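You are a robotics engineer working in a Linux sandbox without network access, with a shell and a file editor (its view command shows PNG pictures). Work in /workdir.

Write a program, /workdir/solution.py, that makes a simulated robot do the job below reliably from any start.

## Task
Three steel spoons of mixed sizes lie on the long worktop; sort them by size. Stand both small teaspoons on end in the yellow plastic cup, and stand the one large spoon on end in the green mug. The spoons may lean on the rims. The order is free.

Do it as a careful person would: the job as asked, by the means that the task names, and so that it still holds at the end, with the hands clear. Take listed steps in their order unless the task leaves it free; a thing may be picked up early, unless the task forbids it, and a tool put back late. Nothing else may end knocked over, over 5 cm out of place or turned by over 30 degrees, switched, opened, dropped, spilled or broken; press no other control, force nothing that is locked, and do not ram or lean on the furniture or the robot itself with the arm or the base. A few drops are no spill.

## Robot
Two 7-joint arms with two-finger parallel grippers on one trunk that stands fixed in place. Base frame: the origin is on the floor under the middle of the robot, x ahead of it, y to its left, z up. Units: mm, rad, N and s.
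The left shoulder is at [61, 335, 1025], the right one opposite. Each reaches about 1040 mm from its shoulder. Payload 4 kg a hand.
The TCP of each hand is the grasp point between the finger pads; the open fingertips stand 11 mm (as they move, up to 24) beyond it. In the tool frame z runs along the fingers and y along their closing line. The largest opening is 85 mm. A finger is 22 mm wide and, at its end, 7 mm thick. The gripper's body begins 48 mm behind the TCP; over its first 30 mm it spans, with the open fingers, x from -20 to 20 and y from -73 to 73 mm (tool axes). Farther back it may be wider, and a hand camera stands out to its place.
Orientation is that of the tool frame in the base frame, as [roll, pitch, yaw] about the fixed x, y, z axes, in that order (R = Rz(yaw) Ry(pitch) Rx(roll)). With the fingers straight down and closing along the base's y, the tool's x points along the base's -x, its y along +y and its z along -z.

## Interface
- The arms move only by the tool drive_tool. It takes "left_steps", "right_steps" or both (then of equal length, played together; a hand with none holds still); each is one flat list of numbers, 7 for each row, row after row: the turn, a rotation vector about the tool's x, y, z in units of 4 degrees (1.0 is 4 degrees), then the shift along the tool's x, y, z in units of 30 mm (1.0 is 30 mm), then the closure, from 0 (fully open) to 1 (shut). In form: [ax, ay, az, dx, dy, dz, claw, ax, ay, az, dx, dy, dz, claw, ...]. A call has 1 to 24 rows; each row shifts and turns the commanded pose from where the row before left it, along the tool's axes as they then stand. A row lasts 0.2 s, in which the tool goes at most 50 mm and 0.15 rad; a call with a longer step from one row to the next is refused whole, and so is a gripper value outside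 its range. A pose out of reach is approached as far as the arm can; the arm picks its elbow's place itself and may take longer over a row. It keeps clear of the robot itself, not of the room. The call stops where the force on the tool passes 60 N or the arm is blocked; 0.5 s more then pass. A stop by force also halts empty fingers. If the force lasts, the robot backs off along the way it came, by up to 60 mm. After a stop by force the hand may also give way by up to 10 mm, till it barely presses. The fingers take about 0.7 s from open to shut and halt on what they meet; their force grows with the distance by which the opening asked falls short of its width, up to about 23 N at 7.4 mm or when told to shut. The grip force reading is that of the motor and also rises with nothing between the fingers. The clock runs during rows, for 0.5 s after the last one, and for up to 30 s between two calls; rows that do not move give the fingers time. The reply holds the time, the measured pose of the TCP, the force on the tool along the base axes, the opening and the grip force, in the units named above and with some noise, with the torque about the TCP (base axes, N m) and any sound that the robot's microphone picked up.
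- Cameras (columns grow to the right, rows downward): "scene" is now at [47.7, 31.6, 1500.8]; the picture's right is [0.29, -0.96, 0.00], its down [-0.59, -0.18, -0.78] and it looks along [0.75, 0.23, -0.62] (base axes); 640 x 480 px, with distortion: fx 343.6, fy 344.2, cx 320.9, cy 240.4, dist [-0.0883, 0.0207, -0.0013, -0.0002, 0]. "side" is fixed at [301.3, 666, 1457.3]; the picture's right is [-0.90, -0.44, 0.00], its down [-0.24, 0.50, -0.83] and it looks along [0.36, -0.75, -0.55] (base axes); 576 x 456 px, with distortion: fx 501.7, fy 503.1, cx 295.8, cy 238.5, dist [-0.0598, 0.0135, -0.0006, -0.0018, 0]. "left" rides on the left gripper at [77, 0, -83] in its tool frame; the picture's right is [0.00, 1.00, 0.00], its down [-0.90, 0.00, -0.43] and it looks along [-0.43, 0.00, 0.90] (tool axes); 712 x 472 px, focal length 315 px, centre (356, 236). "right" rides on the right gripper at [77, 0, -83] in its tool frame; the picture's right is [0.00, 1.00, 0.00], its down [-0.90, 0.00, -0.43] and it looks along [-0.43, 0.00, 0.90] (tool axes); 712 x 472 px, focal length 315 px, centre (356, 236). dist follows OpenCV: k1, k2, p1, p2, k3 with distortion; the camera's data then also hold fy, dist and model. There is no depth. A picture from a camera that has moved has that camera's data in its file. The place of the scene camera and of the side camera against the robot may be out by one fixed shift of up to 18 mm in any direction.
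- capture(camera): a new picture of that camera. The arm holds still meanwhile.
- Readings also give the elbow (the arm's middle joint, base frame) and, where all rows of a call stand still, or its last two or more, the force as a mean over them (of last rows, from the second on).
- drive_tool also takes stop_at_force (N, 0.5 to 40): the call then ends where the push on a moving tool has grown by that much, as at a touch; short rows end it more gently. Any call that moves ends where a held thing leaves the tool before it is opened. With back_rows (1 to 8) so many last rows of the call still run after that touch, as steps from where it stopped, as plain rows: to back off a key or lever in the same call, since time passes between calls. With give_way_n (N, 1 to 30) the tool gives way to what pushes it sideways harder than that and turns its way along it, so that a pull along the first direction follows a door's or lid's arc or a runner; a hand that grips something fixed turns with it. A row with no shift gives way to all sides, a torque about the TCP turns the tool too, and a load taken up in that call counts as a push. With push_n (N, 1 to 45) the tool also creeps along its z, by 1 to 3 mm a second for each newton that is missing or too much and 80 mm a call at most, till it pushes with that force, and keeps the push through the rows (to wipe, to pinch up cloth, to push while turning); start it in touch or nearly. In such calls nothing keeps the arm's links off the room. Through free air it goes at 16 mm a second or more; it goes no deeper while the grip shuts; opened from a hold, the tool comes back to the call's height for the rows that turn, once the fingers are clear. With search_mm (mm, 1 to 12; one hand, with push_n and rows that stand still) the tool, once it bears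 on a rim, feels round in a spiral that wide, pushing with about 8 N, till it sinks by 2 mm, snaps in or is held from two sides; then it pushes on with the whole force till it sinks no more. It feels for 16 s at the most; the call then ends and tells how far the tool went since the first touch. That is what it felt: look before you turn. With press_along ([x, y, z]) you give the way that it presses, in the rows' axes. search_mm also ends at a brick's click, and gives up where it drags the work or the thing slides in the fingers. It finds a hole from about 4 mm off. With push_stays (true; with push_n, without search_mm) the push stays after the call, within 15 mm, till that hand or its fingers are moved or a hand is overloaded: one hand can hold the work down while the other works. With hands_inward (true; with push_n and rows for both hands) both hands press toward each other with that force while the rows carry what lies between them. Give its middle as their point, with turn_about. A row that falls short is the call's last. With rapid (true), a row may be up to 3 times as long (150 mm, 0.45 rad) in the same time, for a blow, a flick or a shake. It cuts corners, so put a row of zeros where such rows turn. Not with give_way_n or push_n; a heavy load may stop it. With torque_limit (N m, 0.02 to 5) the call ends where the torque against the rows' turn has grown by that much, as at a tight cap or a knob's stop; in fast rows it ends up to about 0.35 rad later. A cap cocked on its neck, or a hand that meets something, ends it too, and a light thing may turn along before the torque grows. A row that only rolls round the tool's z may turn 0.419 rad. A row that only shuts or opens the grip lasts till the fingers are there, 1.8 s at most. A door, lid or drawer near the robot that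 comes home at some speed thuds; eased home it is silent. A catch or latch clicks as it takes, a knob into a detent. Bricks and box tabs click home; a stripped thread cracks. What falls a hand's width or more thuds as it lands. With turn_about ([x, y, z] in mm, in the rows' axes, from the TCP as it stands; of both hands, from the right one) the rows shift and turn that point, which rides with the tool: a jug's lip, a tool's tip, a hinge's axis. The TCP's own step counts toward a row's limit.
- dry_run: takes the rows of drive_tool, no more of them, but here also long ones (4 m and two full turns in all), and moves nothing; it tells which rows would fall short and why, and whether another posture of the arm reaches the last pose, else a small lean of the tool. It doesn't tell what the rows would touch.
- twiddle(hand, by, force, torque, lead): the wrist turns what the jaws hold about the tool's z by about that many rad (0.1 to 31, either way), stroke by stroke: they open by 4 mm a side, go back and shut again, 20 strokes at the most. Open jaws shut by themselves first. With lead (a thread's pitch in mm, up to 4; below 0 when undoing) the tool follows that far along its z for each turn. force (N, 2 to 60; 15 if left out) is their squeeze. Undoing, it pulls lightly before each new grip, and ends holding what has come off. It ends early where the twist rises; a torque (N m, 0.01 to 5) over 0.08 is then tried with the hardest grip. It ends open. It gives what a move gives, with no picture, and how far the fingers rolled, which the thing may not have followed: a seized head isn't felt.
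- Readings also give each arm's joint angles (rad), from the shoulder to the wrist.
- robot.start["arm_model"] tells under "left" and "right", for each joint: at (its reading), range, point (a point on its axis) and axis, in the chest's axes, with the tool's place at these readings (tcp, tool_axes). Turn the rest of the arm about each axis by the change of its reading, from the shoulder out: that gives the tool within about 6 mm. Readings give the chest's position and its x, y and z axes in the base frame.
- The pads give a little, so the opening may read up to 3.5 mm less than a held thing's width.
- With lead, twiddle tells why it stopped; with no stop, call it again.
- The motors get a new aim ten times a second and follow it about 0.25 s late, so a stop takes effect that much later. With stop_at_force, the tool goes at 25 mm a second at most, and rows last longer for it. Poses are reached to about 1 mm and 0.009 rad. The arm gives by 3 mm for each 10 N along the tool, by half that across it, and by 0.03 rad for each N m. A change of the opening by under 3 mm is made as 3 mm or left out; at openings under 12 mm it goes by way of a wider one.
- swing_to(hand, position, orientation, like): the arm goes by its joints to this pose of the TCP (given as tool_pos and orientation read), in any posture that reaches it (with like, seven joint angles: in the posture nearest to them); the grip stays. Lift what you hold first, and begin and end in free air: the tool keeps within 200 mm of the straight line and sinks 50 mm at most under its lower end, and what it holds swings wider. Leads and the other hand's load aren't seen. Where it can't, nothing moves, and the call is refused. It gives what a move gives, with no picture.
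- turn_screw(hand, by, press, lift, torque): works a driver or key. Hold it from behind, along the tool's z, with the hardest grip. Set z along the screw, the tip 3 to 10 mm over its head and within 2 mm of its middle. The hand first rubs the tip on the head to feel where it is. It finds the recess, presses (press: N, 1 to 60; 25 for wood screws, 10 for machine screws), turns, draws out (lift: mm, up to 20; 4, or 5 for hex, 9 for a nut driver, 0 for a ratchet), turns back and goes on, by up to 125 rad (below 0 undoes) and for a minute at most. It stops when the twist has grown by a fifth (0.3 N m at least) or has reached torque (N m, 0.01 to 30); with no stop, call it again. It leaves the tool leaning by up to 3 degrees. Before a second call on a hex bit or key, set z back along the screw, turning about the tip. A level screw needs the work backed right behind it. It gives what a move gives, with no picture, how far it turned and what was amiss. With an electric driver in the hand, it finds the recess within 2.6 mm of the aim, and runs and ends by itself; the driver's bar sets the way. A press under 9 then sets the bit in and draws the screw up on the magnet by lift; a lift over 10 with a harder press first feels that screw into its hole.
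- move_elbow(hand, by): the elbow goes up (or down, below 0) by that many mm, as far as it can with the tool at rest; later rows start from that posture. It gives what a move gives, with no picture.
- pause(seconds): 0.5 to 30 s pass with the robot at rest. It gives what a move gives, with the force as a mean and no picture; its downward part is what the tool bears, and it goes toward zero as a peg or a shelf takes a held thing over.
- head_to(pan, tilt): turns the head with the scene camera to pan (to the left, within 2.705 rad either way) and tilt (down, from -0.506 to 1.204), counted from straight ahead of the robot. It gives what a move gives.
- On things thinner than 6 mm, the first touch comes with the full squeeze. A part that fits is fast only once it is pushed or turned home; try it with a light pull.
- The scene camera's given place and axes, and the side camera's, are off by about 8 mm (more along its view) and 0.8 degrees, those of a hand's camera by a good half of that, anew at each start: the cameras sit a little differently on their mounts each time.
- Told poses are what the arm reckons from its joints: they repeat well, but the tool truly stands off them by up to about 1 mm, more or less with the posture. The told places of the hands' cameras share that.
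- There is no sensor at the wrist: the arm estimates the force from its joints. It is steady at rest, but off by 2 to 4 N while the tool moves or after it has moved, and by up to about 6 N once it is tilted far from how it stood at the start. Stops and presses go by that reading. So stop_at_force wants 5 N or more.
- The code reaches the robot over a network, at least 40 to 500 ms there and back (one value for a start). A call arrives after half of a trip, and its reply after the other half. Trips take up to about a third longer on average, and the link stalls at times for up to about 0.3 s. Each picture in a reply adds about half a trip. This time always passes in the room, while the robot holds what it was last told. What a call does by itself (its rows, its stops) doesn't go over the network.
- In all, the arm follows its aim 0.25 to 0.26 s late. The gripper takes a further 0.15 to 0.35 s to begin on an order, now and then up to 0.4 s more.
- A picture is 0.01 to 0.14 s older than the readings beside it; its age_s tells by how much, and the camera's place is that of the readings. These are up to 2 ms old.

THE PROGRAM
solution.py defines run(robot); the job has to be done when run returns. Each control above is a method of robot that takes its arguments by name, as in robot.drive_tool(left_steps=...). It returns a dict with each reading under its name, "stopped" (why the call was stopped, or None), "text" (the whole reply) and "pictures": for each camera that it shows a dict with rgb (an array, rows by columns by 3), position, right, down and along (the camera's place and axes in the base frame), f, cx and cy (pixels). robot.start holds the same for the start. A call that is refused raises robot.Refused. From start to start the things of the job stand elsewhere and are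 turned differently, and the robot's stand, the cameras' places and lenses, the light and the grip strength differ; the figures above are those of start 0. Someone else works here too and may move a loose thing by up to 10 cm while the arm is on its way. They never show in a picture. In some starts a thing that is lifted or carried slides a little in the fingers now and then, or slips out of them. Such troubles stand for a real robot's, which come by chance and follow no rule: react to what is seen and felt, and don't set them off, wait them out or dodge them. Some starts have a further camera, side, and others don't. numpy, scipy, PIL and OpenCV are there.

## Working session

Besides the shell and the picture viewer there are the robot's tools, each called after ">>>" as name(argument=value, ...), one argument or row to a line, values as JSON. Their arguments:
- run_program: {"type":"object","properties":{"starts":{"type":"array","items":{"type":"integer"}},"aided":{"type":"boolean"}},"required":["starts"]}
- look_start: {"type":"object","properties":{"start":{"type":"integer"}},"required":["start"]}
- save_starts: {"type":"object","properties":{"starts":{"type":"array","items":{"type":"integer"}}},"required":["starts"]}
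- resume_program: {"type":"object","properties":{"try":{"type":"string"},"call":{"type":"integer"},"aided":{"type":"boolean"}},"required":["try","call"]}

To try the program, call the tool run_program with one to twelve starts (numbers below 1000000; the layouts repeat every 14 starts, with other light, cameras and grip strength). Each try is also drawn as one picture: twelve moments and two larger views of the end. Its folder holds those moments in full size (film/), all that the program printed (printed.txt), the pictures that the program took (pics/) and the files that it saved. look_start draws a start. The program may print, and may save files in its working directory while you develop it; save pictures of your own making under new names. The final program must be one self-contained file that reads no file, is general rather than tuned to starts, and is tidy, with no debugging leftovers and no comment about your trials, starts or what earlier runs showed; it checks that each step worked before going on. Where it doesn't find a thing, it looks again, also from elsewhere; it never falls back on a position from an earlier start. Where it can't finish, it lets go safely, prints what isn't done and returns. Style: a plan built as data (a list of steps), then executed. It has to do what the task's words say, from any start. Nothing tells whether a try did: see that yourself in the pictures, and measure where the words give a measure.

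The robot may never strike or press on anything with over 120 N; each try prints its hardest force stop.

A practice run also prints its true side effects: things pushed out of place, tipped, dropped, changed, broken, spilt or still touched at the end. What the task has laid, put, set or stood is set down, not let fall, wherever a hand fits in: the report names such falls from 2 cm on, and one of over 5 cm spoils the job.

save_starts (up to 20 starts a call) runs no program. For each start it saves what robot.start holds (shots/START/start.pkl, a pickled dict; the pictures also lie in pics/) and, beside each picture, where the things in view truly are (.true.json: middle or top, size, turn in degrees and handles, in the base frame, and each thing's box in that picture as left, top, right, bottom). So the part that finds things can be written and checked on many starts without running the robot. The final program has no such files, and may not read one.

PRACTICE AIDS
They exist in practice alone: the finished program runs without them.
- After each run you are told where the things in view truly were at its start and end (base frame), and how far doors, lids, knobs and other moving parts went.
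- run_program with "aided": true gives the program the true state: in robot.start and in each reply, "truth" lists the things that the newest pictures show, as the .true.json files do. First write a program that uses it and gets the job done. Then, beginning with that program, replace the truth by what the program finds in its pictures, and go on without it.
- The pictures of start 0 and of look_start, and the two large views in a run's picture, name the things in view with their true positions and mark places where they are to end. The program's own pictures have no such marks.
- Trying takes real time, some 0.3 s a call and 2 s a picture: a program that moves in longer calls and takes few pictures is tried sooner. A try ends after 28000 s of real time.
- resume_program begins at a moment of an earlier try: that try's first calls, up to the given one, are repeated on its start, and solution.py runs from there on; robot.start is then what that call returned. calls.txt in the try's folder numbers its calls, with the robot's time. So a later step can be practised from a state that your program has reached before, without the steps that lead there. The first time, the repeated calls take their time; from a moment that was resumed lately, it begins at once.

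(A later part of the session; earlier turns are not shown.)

>>> run_program(
  starts=[1,3,4,5,6,7,8,9,10,11,12,13],
  aided=true,
)

```text
start 1: the program ran to its end; ended at 493 s after 181 calls; force stops 0; side effects: none; picture: runs/010_start1/film.png
truly, at the start (base frame, mm): teaspoon middle [703.0, 197.0, 797.0], turned 150.0 degrees; plastic cup middle [842.0, 53.0, 840.0], turned -167.0 degrees; spoon middle [752.0, -24.0, 799.0], turned -98.0 degrees; mug middle [902.0, -170.0, 837.0], turned -142.0 degrees; teaspoon middle [691.0, -363.0, 797.0], turned 42.0 degrees
truly, at the end (base frame, mm): teaspoon middle [858.0, 45.0, 859.0], turned 170.0 degrees; plastic cup middle [842.0, 53.0, 840.0], turned -168.0 degrees; spoon middle [942.0, -152.0, 873.0], turned -169.0 degrees; mug middle [902.0, -170.0, 837.0], turned -142.0 degrees; teaspoon middle [861.0, 61.0, 861.0], turned -149.0 degrees
truly, parts that move: top drawer slides from 0 (shut) to 400 (open) mm: 0 at the start, 0 to 0 on the way, 0 at the end; corner cupboard door turns from 0 (shut) to 80 (open) degrees: 0 at the start, 0 to 0 on the way, 0 at the end; kitchen scale tare button slides from 0 (shut) to 2 (open) mm: -0 at the start, -0 to -0 on the way, -0 at the end; middle drawer slides from 0 (shut) to 400 (open) mm: 0 at the start, 0 to 0 on the way, 0 at the end; filter cupboard door turns from 0 (shut) to 88 (open) degrees: 0 at the start, 0 to 0 on the way, 0 at the end; kettle lid turns from 0 (shut) to 82 (open) degrees: -0 at the start, -0 to -0 on the way, -0 at the end
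up 1 [-1.3 -0.7  0. ] 0.89 1.0
LOCATE yellow cup 1 [1. 2. 0.] 0.88 1.0
HANG 0.51 0.51 [ 0. -2.]
LOWER 0.5 8.1
LOCATE yellow cup 1 [0.9 1.7 0. ] 0.8 1.0
LOCATE yellow cup 1 [1. 2. 0.] 0.88 1.0
CONFIRM 0.93 345.0
PLAN large spoon right [753. -24. 805.] False [-18.   0.]
AIM 70 1.15 [-1.1 -1.4  0. ]
WAY shifts 9 0.0 [ 736. -201.  827.]
AIM 18 1.17 [-0.1 -0.6  0. ]
PINCH 6.7
AIM 70 1.0 [2.  0.6 0. ]
PLAN large spoon right [ 734. -185.  805.] True [20. -0.]
AIM 70 1.16 [-3.3 -0.5  0. ]
WAY deliveries 23 12.0 [ 863. -147.  925.]
AIM 18 1.18 [ 0.  -0.1  0. ]
PINCH 8.7
HOLD 0.99
LOCATE green mug 1 [ 3.9 -2.4  0. ] 0.9 0.98
LOCATE green mug 1 [ 2.1 -3.5  0. ] 0.97 0.98
HANG 0.58 0.56 [-9.  0.]
LOWER 0.7 8.7
LOCATE green mug 1 [ 2.1 -4.1  0. ] 0.97 0.98
LOCATE green mug 1 [ 2.1 -3.5  0. ] 0.97 0.98
CONFIRM 0.52 20.0
LOCATE yellow cup 10 [0. 0. 0.] 0.95 1.0
LOCATE green mug 10 [0. 0. 0.] 0.95 1.0
SURVEY []
Done: 2 of 2 teaspoon(s) in the yellow cup.
Done: 1 of 1 large spoon(s) in the green mug.

start 3: the program ran to its end; ended at 397 s after 136 calls; force stops 0; side effects: none; picture: runs/010_start3/film.png
truly, at the start (base frame, mm): teaspoon middle [737.0, 180.0, 797.0], turned -16.0 degrees; plastic cup middle [885.0, 14.0, 840.0], turned -6.0 degrees; spoon middle [767.0, -127.0, 799.0], turned 52.0 degrees; mug middle [978.0, -160.0, 837.0], turned -156.0 degrees; teaspoon middle [711.0, -323.0, 797.0], turned -49.0 degrees
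truly, at the end (base frame, mm): teaspoon middle [903.0, 5.0, 860.0], turned 155.0 degrees; plastic cup middle [885.0, 14.0, 840.0], turned -6.0 degrees; spoon middle [1031.0, -143.0, 884.0], turned -168.0 degrees; mug middle [978.0, -160.0, 837.0], turned -156.0 degrees; teaspoon middle [900.0, 22.0, 859.0], turned -159.0 degrees
truly, parts that move: top drawer slides from 0 (shut) to 400 (open) mm: 0 at the start, 0 to 0 on the way, 0 at the end; kitchen scale tare button slides from 0 (shut) to 2 (open) mm: -0 at the start, -0 to -0 on the way, -0 at the end; filter cupboard door turns from 0 (shut) to 88 (open) degrees: 0 at the start, 0 to 0 on the way, 0 at the end; kettle lid turns from 0 (shut) to 82 (open) degrees: -0 at the start, -0 to -0 on the way, -0 at the end
ellow cup 1 [-0.7 -0.7  0. ] 0.93 1.0
LOCATE yellow cup 1 [-1.3 -0.7  0. ] 0.93 1.0
HANG 0.37 0.37 [3. 2.]
LOWER 0.2 8.0
LOCATE yellow cup 1 [-1.3  1.3  0. ] 0.81 1.0
LOCATE yellow cup 1 [-0.7 -1.3  0. ] 0.92 1.0
CONFIRM 0.87 25.0
PLAN large spoon right [ 767. -125.  804.] True [20. -0.]
AIM 70 1.16 [ 0.3 -0.2  0. ]
WAY deliveries 28 11.0 [ 941. -127.  925.]
AIM 18 1.18 [-0.1 -1.4  0. ]
PINCH 8.8
HOLD 0.84
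LOCATE green mug 1 [ 6.7 -9.7  0. ] 0.56 0.97
LOCATE green mug 1 [ 2.9 -4.9  0. ] 0.83 0.97
HANG 0.62 0.62 [ 0. -2.]
LOWER 0.6 8.4
LOCATE green mug 1 [ 3.5 -6.5  0. ] 0.83 0.97
LOCATE green mug 1 [ 3.7 -6.7  0. ] 0.83 0.97
CONFIRM 0.36 15.0
Trying again with a large spoon: no new spoon shows in the green mug.
LOCATE yellow cup 10 [0. 0. 0.] 0.92 1.0
LOCATE green mug 10 [0. 0. 0.] 0.96 1.0
SURVEY []
LOCATE yellow cup 10 [-0.7 -0.7  0. ] 0.92 1.0
LOCATE green mug 10 [0. 0. 0.] 0.96 1.0
SURVEY []
Done: 2 of 2 teaspoon(s) in the yellow cup.
Done: 1 of 1 large spoon(s) in the green mug.

start 4: the program ran to its end; ended at 531 s after 193 calls; force stops 0; side effects: none; picture: runs/010_start4/film.png
truly, at the start (base frame, mm): teaspoon middle [730.0, 437.0, 797.0], turned -64.0 degrees; plastic cup middle [825.0, 125.0, 840.0], turned 44.0 degrees; spoon middle [709.0, 84.0, 799.0], turned -88.0 degrees; mug middle [823.0, -183.0, 837.0], turned 17.0 degrees; teaspoon middle [709.0, -318.0, 797.0], turned 106.0 degrees
truly, at the end (base frame, mm): teaspoon middle [837.0, 121.0, 857.0], turned 175.0 degrees; plastic cup middle [825.0, 125.0, 840.0], turned 44.0 degrees; spoon middle [827.0, -205.0, 873.0], turned 144.0 degrees; mug middle [823.0, -183.0, 837.0], turned 17.0 degrees; teaspoon middle [841.0, 135.0, 860.0], turned -143.0 degrees
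truly, parts that move: top drawer slides from 0 (shut) to 400 (open) mm: 0 at the start, 0 to 0 on the way, 0 at the end; middle drawer slides from 0 (shut) to 400 (open) mm: 0 at the start, 0 to 0 on the way, 0 at the end; kitchen scale tare button slides from 0 (shut) to 2 (open) mm: -0 at the start, -0 to -0 on the way, -0 at the end; kettle lid turns from 0 (shut) to 82 (open) degrees: -0 at the start, -0 to -0 on the way, -0 at the end; kettle switch turns from 0 (shut) to 14 (open) degrees: 0 at the start, 0 to 0 on the way, 0 at the end; corner cupboard door turns from 0 (shut) to 80 (open) degrees: 0 at the start, 0 to 0 on the way, 0 at the end; filter cupboard door turns from 0 (shut) to 88 (open) degrees: 0 at the start, 0 to 0 on the way, 0 at the end
w cup 1 [-0.3  0.7  0. ] 0.9 1.0
LOCATE yellow cup 1 [-1.4  0.   0. ] 0.89 1.0
HANG 0.27 0.27 [-6.  0.]
LOWER 0.5 8.1
LOCATE yellow cup 1 [-0.   0.5  0. ] 0.8 1.0
LOCATE yellow cup 1 [-0.3  0.7  0. ] 0.88 1.0
CONFIRM 0.75 275.0
PLAN large spoon left [709.  82. 803.] False [ 0. -0.]
AIM 70 1.05 [-1.   0.1  0. ]
WAY shifts 3 0.0 [688.  31. 824.]
AIM 18 1.1 [ 0.3 -0.5  0. ]
PINCH 6.3
AIM 70 1.07 [-1. -0.  0.]
PLAN large spoon left [687.  42. 803.] True [20. -0.]
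AIM 70 1.15 [ 0.3 -0.4  0. ]
WAY deliveries 27 -35.0 [ 841. -134.  924.]
AIM 18 1.18 [ 0. -0.  0.]
PINCH 8.9
HOLD 0.86
LOCATE green mug 1 [1. 2. 0.] 0.95 0.99
LOCATE green mug 1 [-0.7  1.3  0. ] 0.95 0.98
HANG 0.61 0.55 [-12.   0.]
LOWER 1.1 8.9
LOCATE green mug 1 [0.7 1.7 0. ] 0.94 0.99
LOCATE green mug 1 [0. 1. 0.] 0.95 0.99
CONFIRM 0.73 315.0
LOCATE yellow cup 10 [-0.7  0.7  0. ] 0.93 1.0
LOCATE green mug 10 [0. 0. 0.] 0.93 1.0
SURVEY []
Done: 2 of 2 teaspoon(s) in the yellow cup.
Done: 1 of 1 large spoon(s) in the green mug.

start 5: the program ran to its end; ended at 586 s after 202 calls; force stops 0; side effects: none; picture: runs/010_start5/film.png
truly, at the start (base frame, mm): teaspoon middle [773.0, 146.0, 797.0], turned 126.0 degrees; plastic cup middle [941.0, -42.0, 840.0], turned -172.0 degrees; spoon middle [755.0, -92.0, 799.0], turned 77.0 degrees; mug middle [881.0, -210.0, 837.0], turned -96.0 degrees; teaspoon middle [756.0, -420.0, 797.0], turned -95.0 degrees
truly, at the end (base frame, mm): teaspoon middle [949.0, -37.0, 857.0], turned -157.0 degrees; plastic cup middle [941.0, -42.0, 840.0], turned -172.0 degrees; spoon middle [910.0, -188.0, 873.0], turned -168.0 degrees; mug middle [881.0, -210.0, 837.0], turned -96.0 degrees; teaspoon middle [960.0, -38.0, 860.0], turned -162.0 degrees
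truly, parts that move: corner cupboard door turns from 0 (shut) to 80 (open) degrees: 0 at the start, 0 to 0 on the way, 0 at the end; filter cupboard door turns from 0 (shut) to 88 (open) degrees: 0 at the start, 0 to 0 on the way, 0 at the end; kitchen scale tare button slides from 0 (shut) to 2 (open) mm: -0 at the start, -0 to -0 on the way, -0 at the end; top drawer slides from 0 (shut) to 400 (open) mm: 0 at the start, 0 to 0 on the way, 0 at the end; middle drawer slides from 0 (shut) to 400 (open) mm: 0 at the start, 0 to 0 on the way, 0 at the end; kettle lid turns from 0 (shut) to 82 (open) degrees: -0 at the start, -0 to -0 on the way, -0 at the end
w cup 1 [ 1.4 -1.4  0. ] 0.93 1.0
CONFIRM 0.28 110.0
Trying again with a teaspoon: no new spoon shows in the yellow cup.
LOCATE yellow cup 10 [0. 0. 0.] 0.92 1.0
LOCATE green mug 10 [ 0.7 -0.3  0. ] 0.94 1.0
SURVEY [('lar', 756, -91, 0.84)]
PLAN large spoon right [756. -91. 804.] True [20. -0.]
AIM 70 1.15 [0.3 0.8 0. ]
WAY deliveries 25 10.0 [ 949. -211.  949.]
AIM 18 1.15 [-0.  -0.5  0. ]
PINCH 8.8
HOLD 0.8
LOCATE green mug 1 [ 1.4 -4.2  0. ] 0.97 0.98
LOCATE green mug 1 [ 1.4 -4.2  0. ] 0.96 0.98
HANG 0.6 0.6 [-3. -2.]
LOWER 1.2 8.8
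LOCATE green mug 1 [ 2.1 -4.9  0. ] 0.96 0.98
LOCATE green mug 1 [ 1.4 -3.2  0. ] 0.97 0.98
CONFIRM 0.3 20.0
Trying again with a large spoon: no new spoon shows in the green mug.
LOCATE yellow cup 10 [0. 0. 0.] 0.92 1.0
LOCATE green mug 10 [-0.7 -0.7  0. ] 0.94 1.0
SURVEY []
LOCATE yellow cup 10 [0. 0. 0.] 0.92 1.0
LOCATE green mug 10 [0. 0. 0.] 0.94 1.0
SURVEY []
Done: 2 of 2 teaspoon(s) in the yellow cup.
Done: 1 of 1 large spoon(s) in the green mug.

start 6: the program ran to its end; ended at 425 s after 153 calls; force stops 0; side effects: none; picture: runs/010_start6/film.png
truly, at the start (base frame, mm): teaspoon middle [782.0, 295.0, 797.0], turned -163.0 degrees; plastic cup middle [855.0, 18.0, 840.0], turned -163.0 degrees; spoon middle [733.0, 8.0, 799.0], turned 65.0 degrees; mug middle [896.0, -270.0, 837.0], turned 157.0 degrees; teaspoon middle [801.0, -486.0, 797.0], turned 148.0 degrees
truly, at the end (base frame, mm): teaspoon middle [876.0, 8.0, 862.0], turned 155.0 degrees; plastic cup middle [855.0, 18.0, 840.0], turned -163.0 degrees; spoon middle [942.0, -275.0, 874.0], turned -177.0 degrees; mug middle [896.0, -270.0, 837.0], turned 157.0 degrees; teaspoon middle [872.0, 25.0, 860.0], turned -155.0 degrees
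truly, parts that move: top drawer slides from 0 (shut) to 400 (open) mm: 0 at the start, 0 to 0 on the way, 0 at the end; middle drawer slides from 0 (shut) to 400 (open) mm: 0 at the start, 0 to 0 on the way, 0 at the end; kitchen scale tare button slides from 0 (shut) to 2 (open) mm: -0 at the start, -0 to -0 on the way, -0 at the end; kettle switch turns from 0 (shut) to 14 (open) degrees: 0 at the start, 0 to 0 on the way, 0 at the end; corner cupboard door turns from 0 (shut) to 80 (open) degrees: 0 at the start, 0 to 0 on the way, 0 at the end; filter cupboard door turns from 0 (shut) to 88 (open) degrees: 0 at the start, 0 to 0 on the way, 0 at the end; kettle lid turns from 0 (shut) to 82 (open) degrees: -0 at the start, -0 to -0 on the way, -0 at the end
teaspoon right [ 741. -349.  800.] True [20. -0.]
AIM 70 1.12 [0.5 0.8 0. ]
WAY deliveries 27 24.0 [875. -71. 938.]
AIM 18 1.14 [ 0.4 -0.   0. ]
PINCH 8.1
HOLD 1.12
LOCATE yellow cup 1 [0. 1. 0.] 0.95 1.0
LOCATE yellow cup 1 [-0.7  0.7  0. ] 0.95 0.99
HANG 0.51 0.51 [-3.  0.]
LOWER 0.8 8.1
LOCATE yellow cup 1 [-1.2  1.9  0. ] 0.81 0.99
LOCATE yellow cup 1 [0. 1. 0.] 0.91 1.0
CONFIRM 0.77 85.0
PLAN large spoon right [734.   9. 804.] True [20. -0.]
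AIM 70 1.16 [-0.2 -0.5  0. ]
WAY deliveries 25 4.0 [ 967. -231.  949.]
AIM 18 1.09 [-0.6 -1.3  0. ]
PINCH 8.7
HOLD 0.9
LOCATE green mug 1 [ 1.4 -4.4  0. ] 0.96 0.98
LOCATE green mug 1 [ 2.2 -5.6  0. ] 0.97 0.97
HANG 0.76 0.76 [ 0. -2.]
LOWER 0.4 8.7
LOCATE green mug 1 [ 2.1 -6.5  0. ] 0.97 0.97
LOCATE green mug 1 [ 2.1 -5.5  0. ] 0.96 0.98
CONFIRM 0.49 290.0
LOCATE yellow cup 10 [ 0.1 -0.4  0. ] 0.95 1.0
LOCATE green mug 10 [0. 0. 0.] 0.95 1.0
SURVEY []
Done: 2 of 2 teaspoon(s) in the yellow cup.
Done: 1 of 1 large spoon(s) in the green mug.

start 7: the program ran to its end; ended at 847 s after 315 calls; force stops 0; side effects: none; picture: runs/010_start7/film.png
truly, at the start (base frame, mm): teaspoon middle [691.0, 372.0, 797.0], turned -72.0 degrees; plastic cup middle [840.0, 60.0, 840.0], turned 85.0 degrees; spoon middle [708.0, -37.0, 799.0], turned 48.0 degrees; mug middle [821.0, -238.0, 837.0], turned -175.0 degrees; teaspoon middle [823.0, -383.0, 797.0], turned 148.0 degrees
truly, at the end (base frame, mm): teaspoon middle [862.0, 53.0, 862.0], turned 164.0 degrees; plastic cup middle [840.0, 60.0, 840.0], turned 85.0 degrees; spoon middle [866.0, -231.0, 873.0], turned -176.0 degrees; mug middle [821.0, -238.0, 837.0], turned -175.0 degrees; teaspoon middle [857.0, 70.0, 860.0], turned -149.0 degrees
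truly, parts that move: top drawer slides from 0 (shut) to 400 (open) mm: 0 at the start, 0 to 0 on the way, 0 at the end; middle drawer slides from 0 (shut) to 400 (open) mm: 0 at the start, 0 to 0 on the way, 0 at the end; kitchen scale tare button slides from 0 (shut) to 2 (open) mm: -0 at the start, -0 to -0 on the way, -0 at the end; kettle switch turns from 0 (shut) to 14 (open) degrees: 0 at the start, 0 to 0 on the way, 0 at the end; kettle lid turns from 0 (shut) to 82 (open) degrees: -0 at the start, -0 to -0 on the way, -0 at the end; filter cupboard door turns from 0 (shut) to 88 (open) degrees: 0 at the start, 0 to 0 on the way, 0 at the end; corner cupboard door turns from 0 (shut) to 80 (open) degrees: 0 at the start, 0 to 0 on the way, 0 at the end
 -0.]
AIM 70 1.13 [ 0.9 -0.6  0. ]
WAY deliveries 26 27.0 [856. -36. 915.]
AIM 18 1.1 [-0.1  0.   0. ]
PINCH 8.1
HOLD 0.9
LOCATE yellow cup 1 [0.7 0.7 0. ] 0.95 1.0
LOCATE yellow cup 1 [0. 1. 0.] 0.95 1.0
HANG 0.51 0.37 [-9. -4.]
LOCATE yellow cup 1 [0. 1. 0.] 0.95 1.0
HANG 0.58 0.58 [ 0. -2.]
LOWER 0.8 7.5
LOCATE yellow cup 1 [0. 1. 0.] 0.76 1.0
LOCATE yellow cup 1 [-0.3  0.7  0. ] 0.91 1.0
CONFIRM 0.91 35.0
PLAN large spoon right [708. -36. 805.] True [20. -0.]
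AIM 70 1.04 [0. 0. 0.]
WAY deliveries 28 7.0 [ 901. -217.  950.]
AIM 18 1.09 [0.9 0.4 0. ]
PINCH 8.8
HOLD 0.72
LOCATE green mug 1 [ 2.1 -4.1  0. ] 0.98 0.98
LOCATE green mug 1 [ 2.1 -4.1  0. ] 0.97 0.98
HANG 0.82 0.7 [-3. -6.]
LOWER 1.0 8.8
LOCATE green mug 1 [ 2.8 -4.8  0. ] 0.98 0.98
LOCATE green mug 1 [ 2.8 -4.8  0. ] 0.98 0.98
CONFIRM 0.7 10.0
LOCATE yellow cup 10 [0. 0. 0.] 0.95 1.0
LOCATE green mug 10 [0. 0. 0.] 0.92 1.0
SURVEY []
Done: 2 of 2 teaspoon(s) in the yellow cup.
Done: 1 of 1 large spoon(s) in the green mug.

start 8: the program ran to its end; ended at 459 s after 171 calls; force stops 0; side effects: none; picture: runs/010_start8/film.png
truly, at the start (base frame, mm): teaspoon middle [696.0, 367.0, 797.0], turned -99.0 degrees; plastic cup middle [807.0, 49.0, 840.0], turned -4.0 degrees; spoon middle [730.0, -101.0, 799.0], turned -81.0 degrees; mug middle [880.0, -240.0, 837.0], turned 179.0 degrees; teaspoon middle [716.0, -311.0, 797.0], turned 157.0 degrees
truly, at the end (base frame, mm): teaspoon middle [828.0, 40.0, 861.0], turned 154.0 degrees; plastic cup middle [807.0, 49.0, 840.0], turned -4.0 degrees; spoon middle [923.0, -232.0, 873.0], turned -167.0 degrees; mug middle [880.0, -240.0, 837.0], turned 179.0 degrees; teaspoon middle [824.0, 58.0, 860.0], turned -159.0 degrees
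truly, parts that move: top drawer slides from 0 (shut) to 400 (open) mm: 0 at the start, 0 to 0 on the way, 0 at the end; middle drawer slides from 0 (shut) to 400 (open) mm: 0 at the start, 0 to 0 on the way, 0 at the end; kitchen scale tare button slides from 0 (shut) to 2 (open) mm: -0 at the start, -0 to -0 on the way, -0 at the end; filter cupboard door turns from 0 (shut) to 88 (open) degrees: 0 at the start, 0 to 0 on the way, 0 at the end; kettle lid turns from 0 (shut) to 82 (open) degrees: -0 at the start, -0 to -0 on the way, -0 at the end; kettle switch turns from 0 (shut) to 14 (open) degrees: 0 at the start, 0 to 0 on the way, 0 at the end
 cup 1 [-0.7  0.7  0. ] 0.9 1.0
CONFIRM 0.83 40.0
PLAN large spoon right [ 730. -101.  805.] False [ 0. -0.]
AIM 70 0.86 [-0.8 -1.   0. ]
WAY shifts 5 0.0 [ 733. -192.  825.]
AIM 18 0.93 [0.4 0.2 0. ]
PINCH 6.5
AIM 70 1.09 [-0.4 -0.7  0. ]
PLAN large spoon right [ 729. -183.  805.] True [20. -0.]
AIM 70 1.05 [-0.2  0.5  0. ]
WAY deliveries 23 7.0 [ 902. -303.  926.]
AIM 18 1.1 [0.4 0.1 0. ]
PINCH 8.8
HOLD 0.82
LOCATE green mug 1 [ 0.7 -3.5  0. ] 0.94 0.99
LOCATE green mug 1 [ 1.4 -4.2  0. ] 0.95 0.99
HANG 0.59 0.54 [-12.   0.]
LOWER 0.6 7.9
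LOCATE green mug 1 [ 2.1 -4.9  0. ] 0.95 0.99
LOCATE green mug 1 [ 1.5 -3.5  0. ] 0.95 0.99
CONFIRM 0.32 20.0
Trying again with a large spoon: no new spoon shows in the green mug.
LOCATE yellow cup 10 [0. 0. 0.] 0.95 1.0
LOCATE green mug 10 [0. 0. 0.] 0.94 1.0
SURVEY []
LOCATE yellow cup 10 [0. 0. 0.] 0.95 1.0
LOCATE green mug 10 [0. 0. 0.] 0.95 1.0
SURVEY []
Done: 2 of 2 teaspoon(s) in the yellow cup.
Done: 1 of 1 large spoon(s) in the green mug.

start 9: the program ran to its end; ended at 363 s after 133 calls; force stops 0; side effects: none; picture: runs/010_start9/film.png
truly, at the start (base frame, mm): teaspoon middle [750.0, 378.0, 797.0], turned -119.0 degrees; plastic cup middle [824.0, 83.0, 840.0], turned -61.0 degrees; spoon middle [692.0, 108.0, 799.0], turned -69.0 degrees; mug middle [862.0, -115.0, 837.0], turned 16.0 degrees; teaspoon middle [684.0, -226.0, 797.0], turned -41.0 degrees
truly, at the end (base frame, mm): teaspoon middle [839.0, 75.0, 859.0], turned 165.0 degrees; plastic cup middle [824.0, 83.0, 840.0], turned -61.0 degrees; spoon middle [867.0, -135.0, 872.0], turned 147.0 degrees; mug middle [862.0, -115.0, 837.0], turned 16.0 degrees; teaspoon middle [841.0, 92.0, 860.0], turned -151.0 degrees
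truly, parts that move: filter cupboard door turns from 0 (shut) to 88 (open) degrees: 0 at the start, 0 to 0 on the way, 0 at the end; top drawer slides from 0 (shut) to 400 (open) mm: 0 at the start, 0 to 0 on the way, 0 at the end; middle drawer slides from 0 (shut) to 400 (open) mm: 0 at the start, 0 to 0 on the way, 0 at the end; kettle switch turns from 0 (shut) to 14 (open) degrees: 0 at the start, 0 to 0 on the way, 0 at the end; kettle lid turns from 0 (shut) to 82 (open) degrees: -0 at the start, -0 to -0 on the way, -0 at the end
. ]
PLAN teaspoon left [710. 318. 800.] True [20. -0.]
AIM 70 1.11 [-0.2 -2.1  0. ]
WAY deliveries 23 -18.0 [843. 178. 938.]
AIM 18 1.17 [-0.1 -0.1  0. ]
PINCH 8.0
HOLD 1.09
LOCATE yellow cup 1 [-0.7 -0.7  0. ] 0.91 1.0
LOCATE yellow cup 1 [-0.7 -0.7  0. ] 0.91 1.0
HANG 0.4 0.4 [-3.  0.]
LOWER 0.3 8.0
LOCATE yellow cup 1 [-0.6 -0.8  0. ] 0.83 1.0
LOCATE yellow cup 1 [-0.7 -0.7  0. ] 0.9 1.0
CONFIRM 0.83 280.0
PLAN large spoon left [693. 106. 804.] True [20. -0.]
AIM 70 1.05 [-1.3  2.6  0. ]
WAY deliveries 33 -30.0 [ 845. -188.  925.]
AIM 18 1.15 [ 0.3 -1.8  0. ]
PINCH 8.7
HOLD 1.02
LOCATE green mug 1 [0. 1. 0.] 0.92 1.0
LOCATE green mug 1 [-0.3  0.7  0. ] 0.99 0.99
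HANG 0.47 0.45 [-9.  0.]
LOWER 0.6 8.7
LOCATE green mug 1 [1.8 2.8 0. ] 0.98 0.99
LOCATE green mug 1 [0.4 1.4 0. ] 0.98 0.99
CONFIRM 0.76 320.0
LOCATE yellow cup 10 [0. 0. 0.] 0.95 1.0
LOCATE green mug 10 [0. 0. 0.] 0.97 1.0
SURVEY []
Done: 2 of 2 teaspoon(s) in the yellow cup.
Done: 1 of 1 large spoon(s) in the green mug.

start 10: the program ran to its end; ended at 364 s after 151 calls; force stops 0; side effects: none; picture: runs/010_start10/film.png
truly, at the start (base frame, mm): teaspoon middle [731.0, 289.0, 797.0], turned 176.0 degrees; plastic cup middle [813.0, 129.0, 840.0], turned -114.0 degrees; spoon middle [720.0, 70.0, 799.0], turned -90.0 degrees; mug middle [921.0, -10.0, 837.0], turned 74.0 degrees; teaspoon middle [640.0, -32.0, 797.0], turned -88.0 degrees
truly, at the end (base frame, mm): teaspoon middle [821.0, 128.0, 857.0], turned 167.0 degrees; plastic cup middle [813.0, 129.0, 840.0], turned -114.0 degrees; spoon middle [943.0, -30.0, 873.0], turned 173.0 degrees; mug middle [921.0, -10.0, 837.0], turned 75.0 degrees; teaspoon middle [831.0, 123.0, 860.0], turned 167.0 degrees
truly, parts that move: filter cupboard door turns from 0 (shut) to 88 (open) degrees: 0 at the start, 0 to 0 on the way, 0 at the end; kitchen scale tare button slides from 0 (shut) to 2 (open) mm: -0 at the start, -0 to -0 on the way, -0 at the end; top drawer slides from 0 (shut) to 400 (open) mm: 0 at the start, 0 to 0 on the way, 0 at the end; middle drawer slides from 0 (shut) to 400 (open) mm: 0 at the start, 0 to 0 on the way, 0 at the end
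PINCH 8.4
HOLD 1.08
LOCATE yellow cup 1 [0. 2. 0.] 0.95 1.0
LOCATE yellow cup 1 [0. 2. 0.] 0.93 1.0
HANG 0.58 0.58 [0. 2.]
LOWER 0.8 8.4
LOCATE yellow cup 1 [0. 2. 0.] 0.82 1.0
LOCATE yellow cup 1 [0. 2. 0.] 0.93 1.0
CONFIRM 0.64 280.0
PLAN large spoon left [719.  69. 804.] False [0. 8.]
AIM 70 1.11 [ 0.3 -1.3  0. ]
WAY shifts 4 0.0 [716.  -3. 826.]
AIM 18 1.15 [ 0.4 -0.   0. ]
PINCH 6.3
AIM 70 1.13 [0.  0.8 0. ]
PLAN large spoon left [719.   9. 804.] True [20. -0.]
AIM 70 1.16 [-0.4 -0.5  0. ]
WAY deliveries 23 -8.0 [892. -91. 924.]
AIM 18 1.25 [0.6 0.  0. ]
PINCH 8.8
HOLD 0.91
LOCATE green mug 1 [0.7 3.1 0. ] 0.81 0.99
LOCATE green mug 1 [-0.4  2.6  0. ] 0.97 0.99
HANG 0.73 0.73 [-3.  0.]
LOWER 0.5 8.8
LOCATE green mug 1 [1.5 3.5 0. ] 0.97 0.99
LOCATE green mug 1 [1.5 3.5 0. ] 0.96 0.99
CONFIRM 0.7 350.0
LOCATE yellow cup 10 [0. 0. 0.] 0.93 1.0
LOCATE green mug 10 [0. 0. 0.] 0.96 1.0
SURVEY []
Done: 2 of 2 teaspoon(s) in the yellow cup.
Done: 1 of 1 large spoon(s) in the green mug.

start 11: the program ran to its end; ended at 466 s after 161 calls; force stops 0; side effects: none; picture: runs/010_start11/film.png
truly, at the start (base frame, mm): teaspoon middle [695.0, 146.0, 797.0], turned 156.0 degrees; plastic cup middle [819.0, 34.0, 840.0], turned -102.0 degrees; spoon middle [696.0, -51.0, 799.0], turned 93.0 degrees; mug middle [864.0, -239.0, 837.0], turned -158.0 degrees; teaspoon middle [699.0, -345.0, 797.0], turned -162.0 degrees
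truly, at the end (base frame, mm): teaspoon middle [833.0, 28.0, 859.0], turned 164.0 degrees; plastic cup middle [819.0, 34.0, 840.0], turned -102.0 degrees; spoon middle [907.0, -231.0, 872.0], turned -176.0 degrees; mug middle [864.0, -239.0, 837.0], turned -157.0 degrees; teaspoon middle [837.0, 42.0, 860.0], turned -155.0 degrees
truly, parts that move: top drawer slides from 0 (shut) to 400 (open) mm: 0 at the start, 0 to 0 on the way, 0 at the end; filter cupboard door turns from 0 (shut) to 88 (open) degrees: 0 at the start, 0 to 0 on the way, 0 at the end; kitchen scale tare button slides from 0 (shut) to 2 (open) mm: -0 at the start, -0 to -0 on the way, -0 at the end; middle drawer slides from 0 (shut) to 400 (open) mm: 0 at the start, 0 to 0 on the way, 0 at the end; kettle lid turns from 0 (shut) to 82 (open) degrees: -0 at the start, -0 to -0 on the way, -0 at the end
0. ]
PLAN teaspoon left [717. 291. 800.] True [20. -0.]
AIM 70 1.1 [2.1 0.1 0. ]
WAY deliveries 19 -22.0 [852. 134. 937.]
AIM 18 1.14 [-0.3 -0.   0. ]
PINCH 7.9
HOLD 1.23
LOCATE yellow cup 1 [-1.4  0.6  0. ] 0.92 0.98
LOCATE yellow cup 1 [-2.1  1.9  0. ] 0.91 0.98
HANG 0.37 0.37 [0. 0.]
LOWER 1.2 7.9
LOCATE yellow cup 1 [-2.3  1.8  0. ] 0.8 0.98
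LOCATE yellow cup 1 [-2.1  1.9  0. ] 0.87 0.98
CONFIRM 0.99 355.0
PLAN large spoon right [696. -50. 803.] True [20. -0.]
AIM 70 1.23 [-0.  1.  0.]
WAY deliveries 22 7.0 [ 929. -190.  924.]
AIM 18 1.23 [-0.1  0.6  0. ]
PINCH 8.6
HOLD 1.23
LOCATE green mug 1 [-0.7  0.7  0. ] 0.96 1.0
LOCATE green mug 1 [ 0.7 -0.7  0. ] 0.98 1.0
HANG 0.57 0.57 [0. 0.]
LOWER 1.5 8.6
LOCATE green mug 1 [ 2.1 -2.1  0. ] 0.98 1.0
LOCATE green mug 1 [0. 0. 0.] 0.98 1.0
CONFIRM 0.41 15.0
LOCATE yellow cup 10 [0. 0. 0.] 0.93 1.0
LOCATE green mug 10 [-1.  0.  0.] 0.94 1.0
SURVEY []
Done: 2 of 2 teaspoon(s) in the yellow cup.
Done: 1 of 1 large spoon(s) in the green mug.

start 12: the program ran to its end; ended at 448 s after 152 calls; force stops 0; side effects: none; picture: runs/010_start12/film.png
truly, at the start (base frame, mm): teaspoon middle [707.0, 356.0, 797.0], turned 153.0 degrees; plastic cup middle [892.0, 99.0, 840.0], turned 158.0 degrees; spoon middle [695.0, 78.0, 799.0], turned -29.0 degrees; mug middle [817.0, -58.0, 837.0], turned -93.0 degrees; teaspoon middle [718.0, -240.0, 797.0], turned 166.0 degrees
truly, at the end (base frame, mm): teaspoon middle [911.0, 94.0, 860.0], turned 149.0 degrees; plastic cup middle [892.0, 99.0, 840.0], turned 158.0 degrees; spoon middle [851.0, -56.0, 882.0], turned 151.0 degrees; mug middle [817.0, -58.0, 837.0], turned -93.0 degrees; teaspoon middle [906.0, 108.0, 859.0], turned -159.0 degrees
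truly, parts that move: top drawer slides from 0 (shut) to 400 (open) mm: 0 at the start, 0 to 0 on the way, 0 at the end; middle drawer slides from 0 (shut) to 400 (open) mm: 0 at the start, 0 to 0 on the way, 0 at the end; kitchen scale tare button slides from 0 (shut) to 2 (open) mm: -0 at the start, -0 to -0 on the way, -0 at the end; filter cupboard door turns from 0 (shut) to 88 (open) degrees: 0 at the start, 0 to 0 on the way, 0 at the end; kettle switch turns from 0 (shut) to 14 (open) degrees: 0 at the start, 0 to 0 on the way, 0 at the end
.6
AIM 70 0.98 [1.2 1.2 0. ]
PLAN teaspoon right [ 719. -238.  800.] True [20. -0.]
AIM 70 1.11 [-0.6 -0.2  0. ]
WAY deliveries 24 28.0 [891. -22. 938.]
AIM 18 1.15 [-0.   0.6  0. ]
PINCH 8.0
HOLD 0.76
LOCATE yellow cup 1 [0. 0. 0.] 0.94 1.0
LOCATE yellow cup 1 [0. 0. 0.] 0.93 1.0
HANG 0.44 0.44 [0. 2.]
LOWER 1.4 8.0
LOCATE yellow cup 1 [0. 0. 0.] 0.77 1.0
LOCATE yellow cup 1 [0. 0. 0.] 0.91 1.0
CONFIRM 0.72 110.0
PLAN large spoon left [697.  78. 804.] True [20. -0.]
AIM 70 0.99 [ 0.3 -0.6  0. ]
WAY deliveries 39 -26.0 [871. -80. 949.]
AIM 18 1.03 [ 0.4 -0.2  0. ]
PINCH 8.8
HOLD 1.14
LOCATE green mug 1 [0.7 1.7 0. ] 0.96 0.99
LOCATE green mug 1 [1. 2. 0.] 0.98 0.99
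HANG 0.58 0.57 [-6.  0.]
LOWER 0.9 8.8
LOCATE green mug 1 [0.7 2.1 0. ] 0.97 0.99
LOCATE green mug 1 [0.8 1.8 0. ] 0.98 0.99
CONFIRM 0.66 340.0
LOCATE yellow cup 10 [0. 0. 0.] 0.89 1.0
LOCATE green mug 10 [0. 0. 0.] 0.95 1.0
SURVEY []
Done: 2 of 2 teaspoon(s) in the yellow cup.
Done: 1 of 1 large spoon(s) in the green mug.

start 13: the program ran to its end; ended at 402 s after 153 calls; force stops 0; side effects: none; picture: runs/010_start13/film.png
truly, at the start (base frame, mm): teaspoon middle [750.0, 375.0, 797.0], turned -131.0 degrees; plastic cup middle [839.0, 39.0, 840.0], turned -70.0 degrees; spoon middle [742.0, 43.0, 799.0], turned 97.0 degrees; mug middle [853.0, -182.0, 837.0], turned -142.0 degrees; teaspoon middle [697.0, -410.0, 797.0], turned -38.0 degrees
truly, at the end (base frame, mm): teaspoon middle [854.0, 32.0, 859.0], turned 162.0 degrees; plastic cup middle [839.0, 39.0, 840.0], turned -69.0 degrees; spoon middle [893.0, -166.0, 872.0], turned -169.0 degrees; mug middle [853.0, -182.0, 837.0], turned -141.0 degrees; teaspoon middle [856.0, 48.0, 860.0], turned -144.0 degrees
truly, parts that move: corner cupboard door turns from 0 (shut) to 80 (open) degrees: 0 at the start, 0 to 0 on the way, 0 at the end; kitchen scale tare button slides from 0 (shut) to 2 (open) mm: -0 at the start, -0 to -0 on the way, -0 at the end; top drawer slides from 0 (shut) to 400 (open) mm: 0 at the start, 0 to 0 on the way, 0 at the end; middle drawer slides from 0 (shut) to 400 (open) mm: 0 at the start, 0 to 0 on the way, 0 at the end; kettle lid turns from 0 (shut) to 82 (open) degrees: -0 at the start, -0 to -0 on the way, -0 at the end
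.12
LOCATE yellow cup 1 [0. 1. 0.] 0.91 1.0
LOCATE yellow cup 1 [0. 0. 0.] 0.9 1.0
HANG 0.64 0.64 [0. 0.]
LOWER 0.9 8.0
LOCATE yellow cup 1 [0. 0. 0.] 0.81 1.0
LOCATE yellow cup 1 [0. 0. 0.] 0.9 1.0
CONFIRM 0.93 345.0
PLAN large spoon left [741.  43. 804.] False [-36.   0.]
AIM 70 1.0 [-1.3  2.5  0. ]
WAY shifts 3 0.0 [703. 110. 826.]
AIM 18 0.71 [ 1.1 -3.5  0. ]
PINCH 6.8
AIM 70 0.86 [0.7 0.5 0. ]
PLAN large spoon right [701.  86. 804.] True [20. -0.]
AIM 70 1.19 [1.5 0.6 0. ]
WAY deliveries 24 11.0 [ 915. -134.  925.]
AIM 18 1.15 [ 0.1 -0.   0. ]
PINCH 8.8
HOLD 0.83
LOCATE green mug 1 [ 1.3 -4.7  0. ] 0.95 0.98
LOCATE green mug 1 [ 2.1 -4.9  0. ] 0.97 0.98
HANG 0.37 0.35 [-12.   0.]
LOWER 1.4 9.2
LOCATE green mug 1 [ 2.4 -4.4  0. ] 0.97 0.97
LOCATE green mug 1 [ 1.8 -4.8  0. ] 0.97 0.98
CONFIRM 0.48 20.0
LOCATE yellow cup 10 [0. 0. 0.] 0.94 1.0
LOCATE green mug 10 [0. 0. 0.] 0.93 1.0
SURVEY []
Done: 2 of 2 teaspoon(s) in the yellow cup.
Done: 1 of 1 large spoon(s) in the green mug.
```

```bash
cd /workdir; for k in 1 3 4 5 6 7 8 9 10 11 12 13; do echo "== $k"; grep -E '^(Trying|SURVEY|PLAN|FELL|Giving)|^AIM [0-9]+ 0\.[0-7]|HOLD 0\.[0-6]' runs/010_start$k/printed.txt | grep -B1 -A1 -E '^(Trying|AIM|FELL|HOLD|Giving)' | cut -c1-150; done; cd dev; python3 t16.py 010_start5
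```

```text
== 1
PLAN teaspoon left [725. 299. 801.] True [20. -0.]
Trying again with a teaspoon: the spoon is not where it was.
SURVEY [('lar', 753, -24, 0.9), ('tea', 668, 221, 0.8)]
== 3
PLAN large spoon right [ 767. -125.  804.] True [20. -0.]
Trying again with a large spoon: no new spoon shows in the green mug.
SURVEY []
== 4
PLAN teaspoon left [730. 436. 800.] True [20. -0.]
AIM 18 0.02 [ 5.5 -4.4  0. ]
Trying again with a teaspoon: the spoon is not where it was.
SURVEY [('tea', 709, -318, 0.86), ('lar', 709, 82, 0.82), ('tea', 730, 516, 0.66)]
== 5
PLAN teaspoon left [774. 146. 800.] False [-9.  0.]
AIM 18 0.05 [ 4.2 -3.9  0. ]
Trying again with a teaspoon: the spoon is not where it was.
SURVEY [('tea', 819, 226, 0.9), ('lar', 756, -91, 0.85)]
--
PLAN teaspoon right [716.  46. 800.] True [20. -0.]
Trying again with a teaspoon: no new spoon shows in the yellow cup.
SURVEY [('lar', 756, -91, 0.84)]
PLAN large spoon right [756. -91. 804.] True [20. -0.]
Trying again with a large spoon: no new spoon shows in the green mug.
SURVEY []
== 6
== 7
PLAN teaspoon left [691. 371. 801.] True [20. -0.]
AIM 18 0.01 [ 0.  -7.9  0. ]
Trying again with a teaspoon: the spoon is not where it was.
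SURVEY [('lar', 709, -36, 0.92), ('tea', 753, 331, 0.91), ('tea', 822, -382, 0.82)]
PLAN teaspoon left [753. 331. 801.] True [20. -0.]
Trying again with a teaspoon: the spoon slipped out.
SURVEY [('lar', 709, -36, 0.95), ('tea', 831, 161, 0.93), ('tea', 822, -382, 0.83)]
--
PLAN teaspoon right [ 725. -342.  801.] True [20. -0.]
Trying again with a teaspoon: the yellow cup cannot be reached.
SURVEY [('lar', 708, -36, 0.94), ('tea', 752, -143, 0.86)]
PLAN teaspoon right [ 752. -143.  801.] False [-9.  0.]
Trying again with a teaspoon: the spoon slipped out.
SURVEY [('tea', 762, -134, 0.98), ('lar', 708, -36, 0.97)]
== 8
PLAN large spoon right [ 729. -183.  805.] True [20. -0.]
Trying again with a large spoon: no new spoon shows in the green mug.
SURVEY []
== 9
== 10
== 11
PLAN teaspoon left [696. 146. 800.] False [ 0. -0.]
AIM 18 0.03 [-4.   6.8  0. ]
Trying again with a teaspoon: the spoon is not where it was.
SURVEY [('lar', 696, -50, 0.92), ('tea', 777, 111, 0.78)]
== 12
== 13
PLAN large spoon left [741.  43. 804.] False [-36.   0.]
AIM 18 0.71 [ 1.1 -3.5  0. ]
PLAN large spoon right [701.  86. 804.] True [20. -0.]
```

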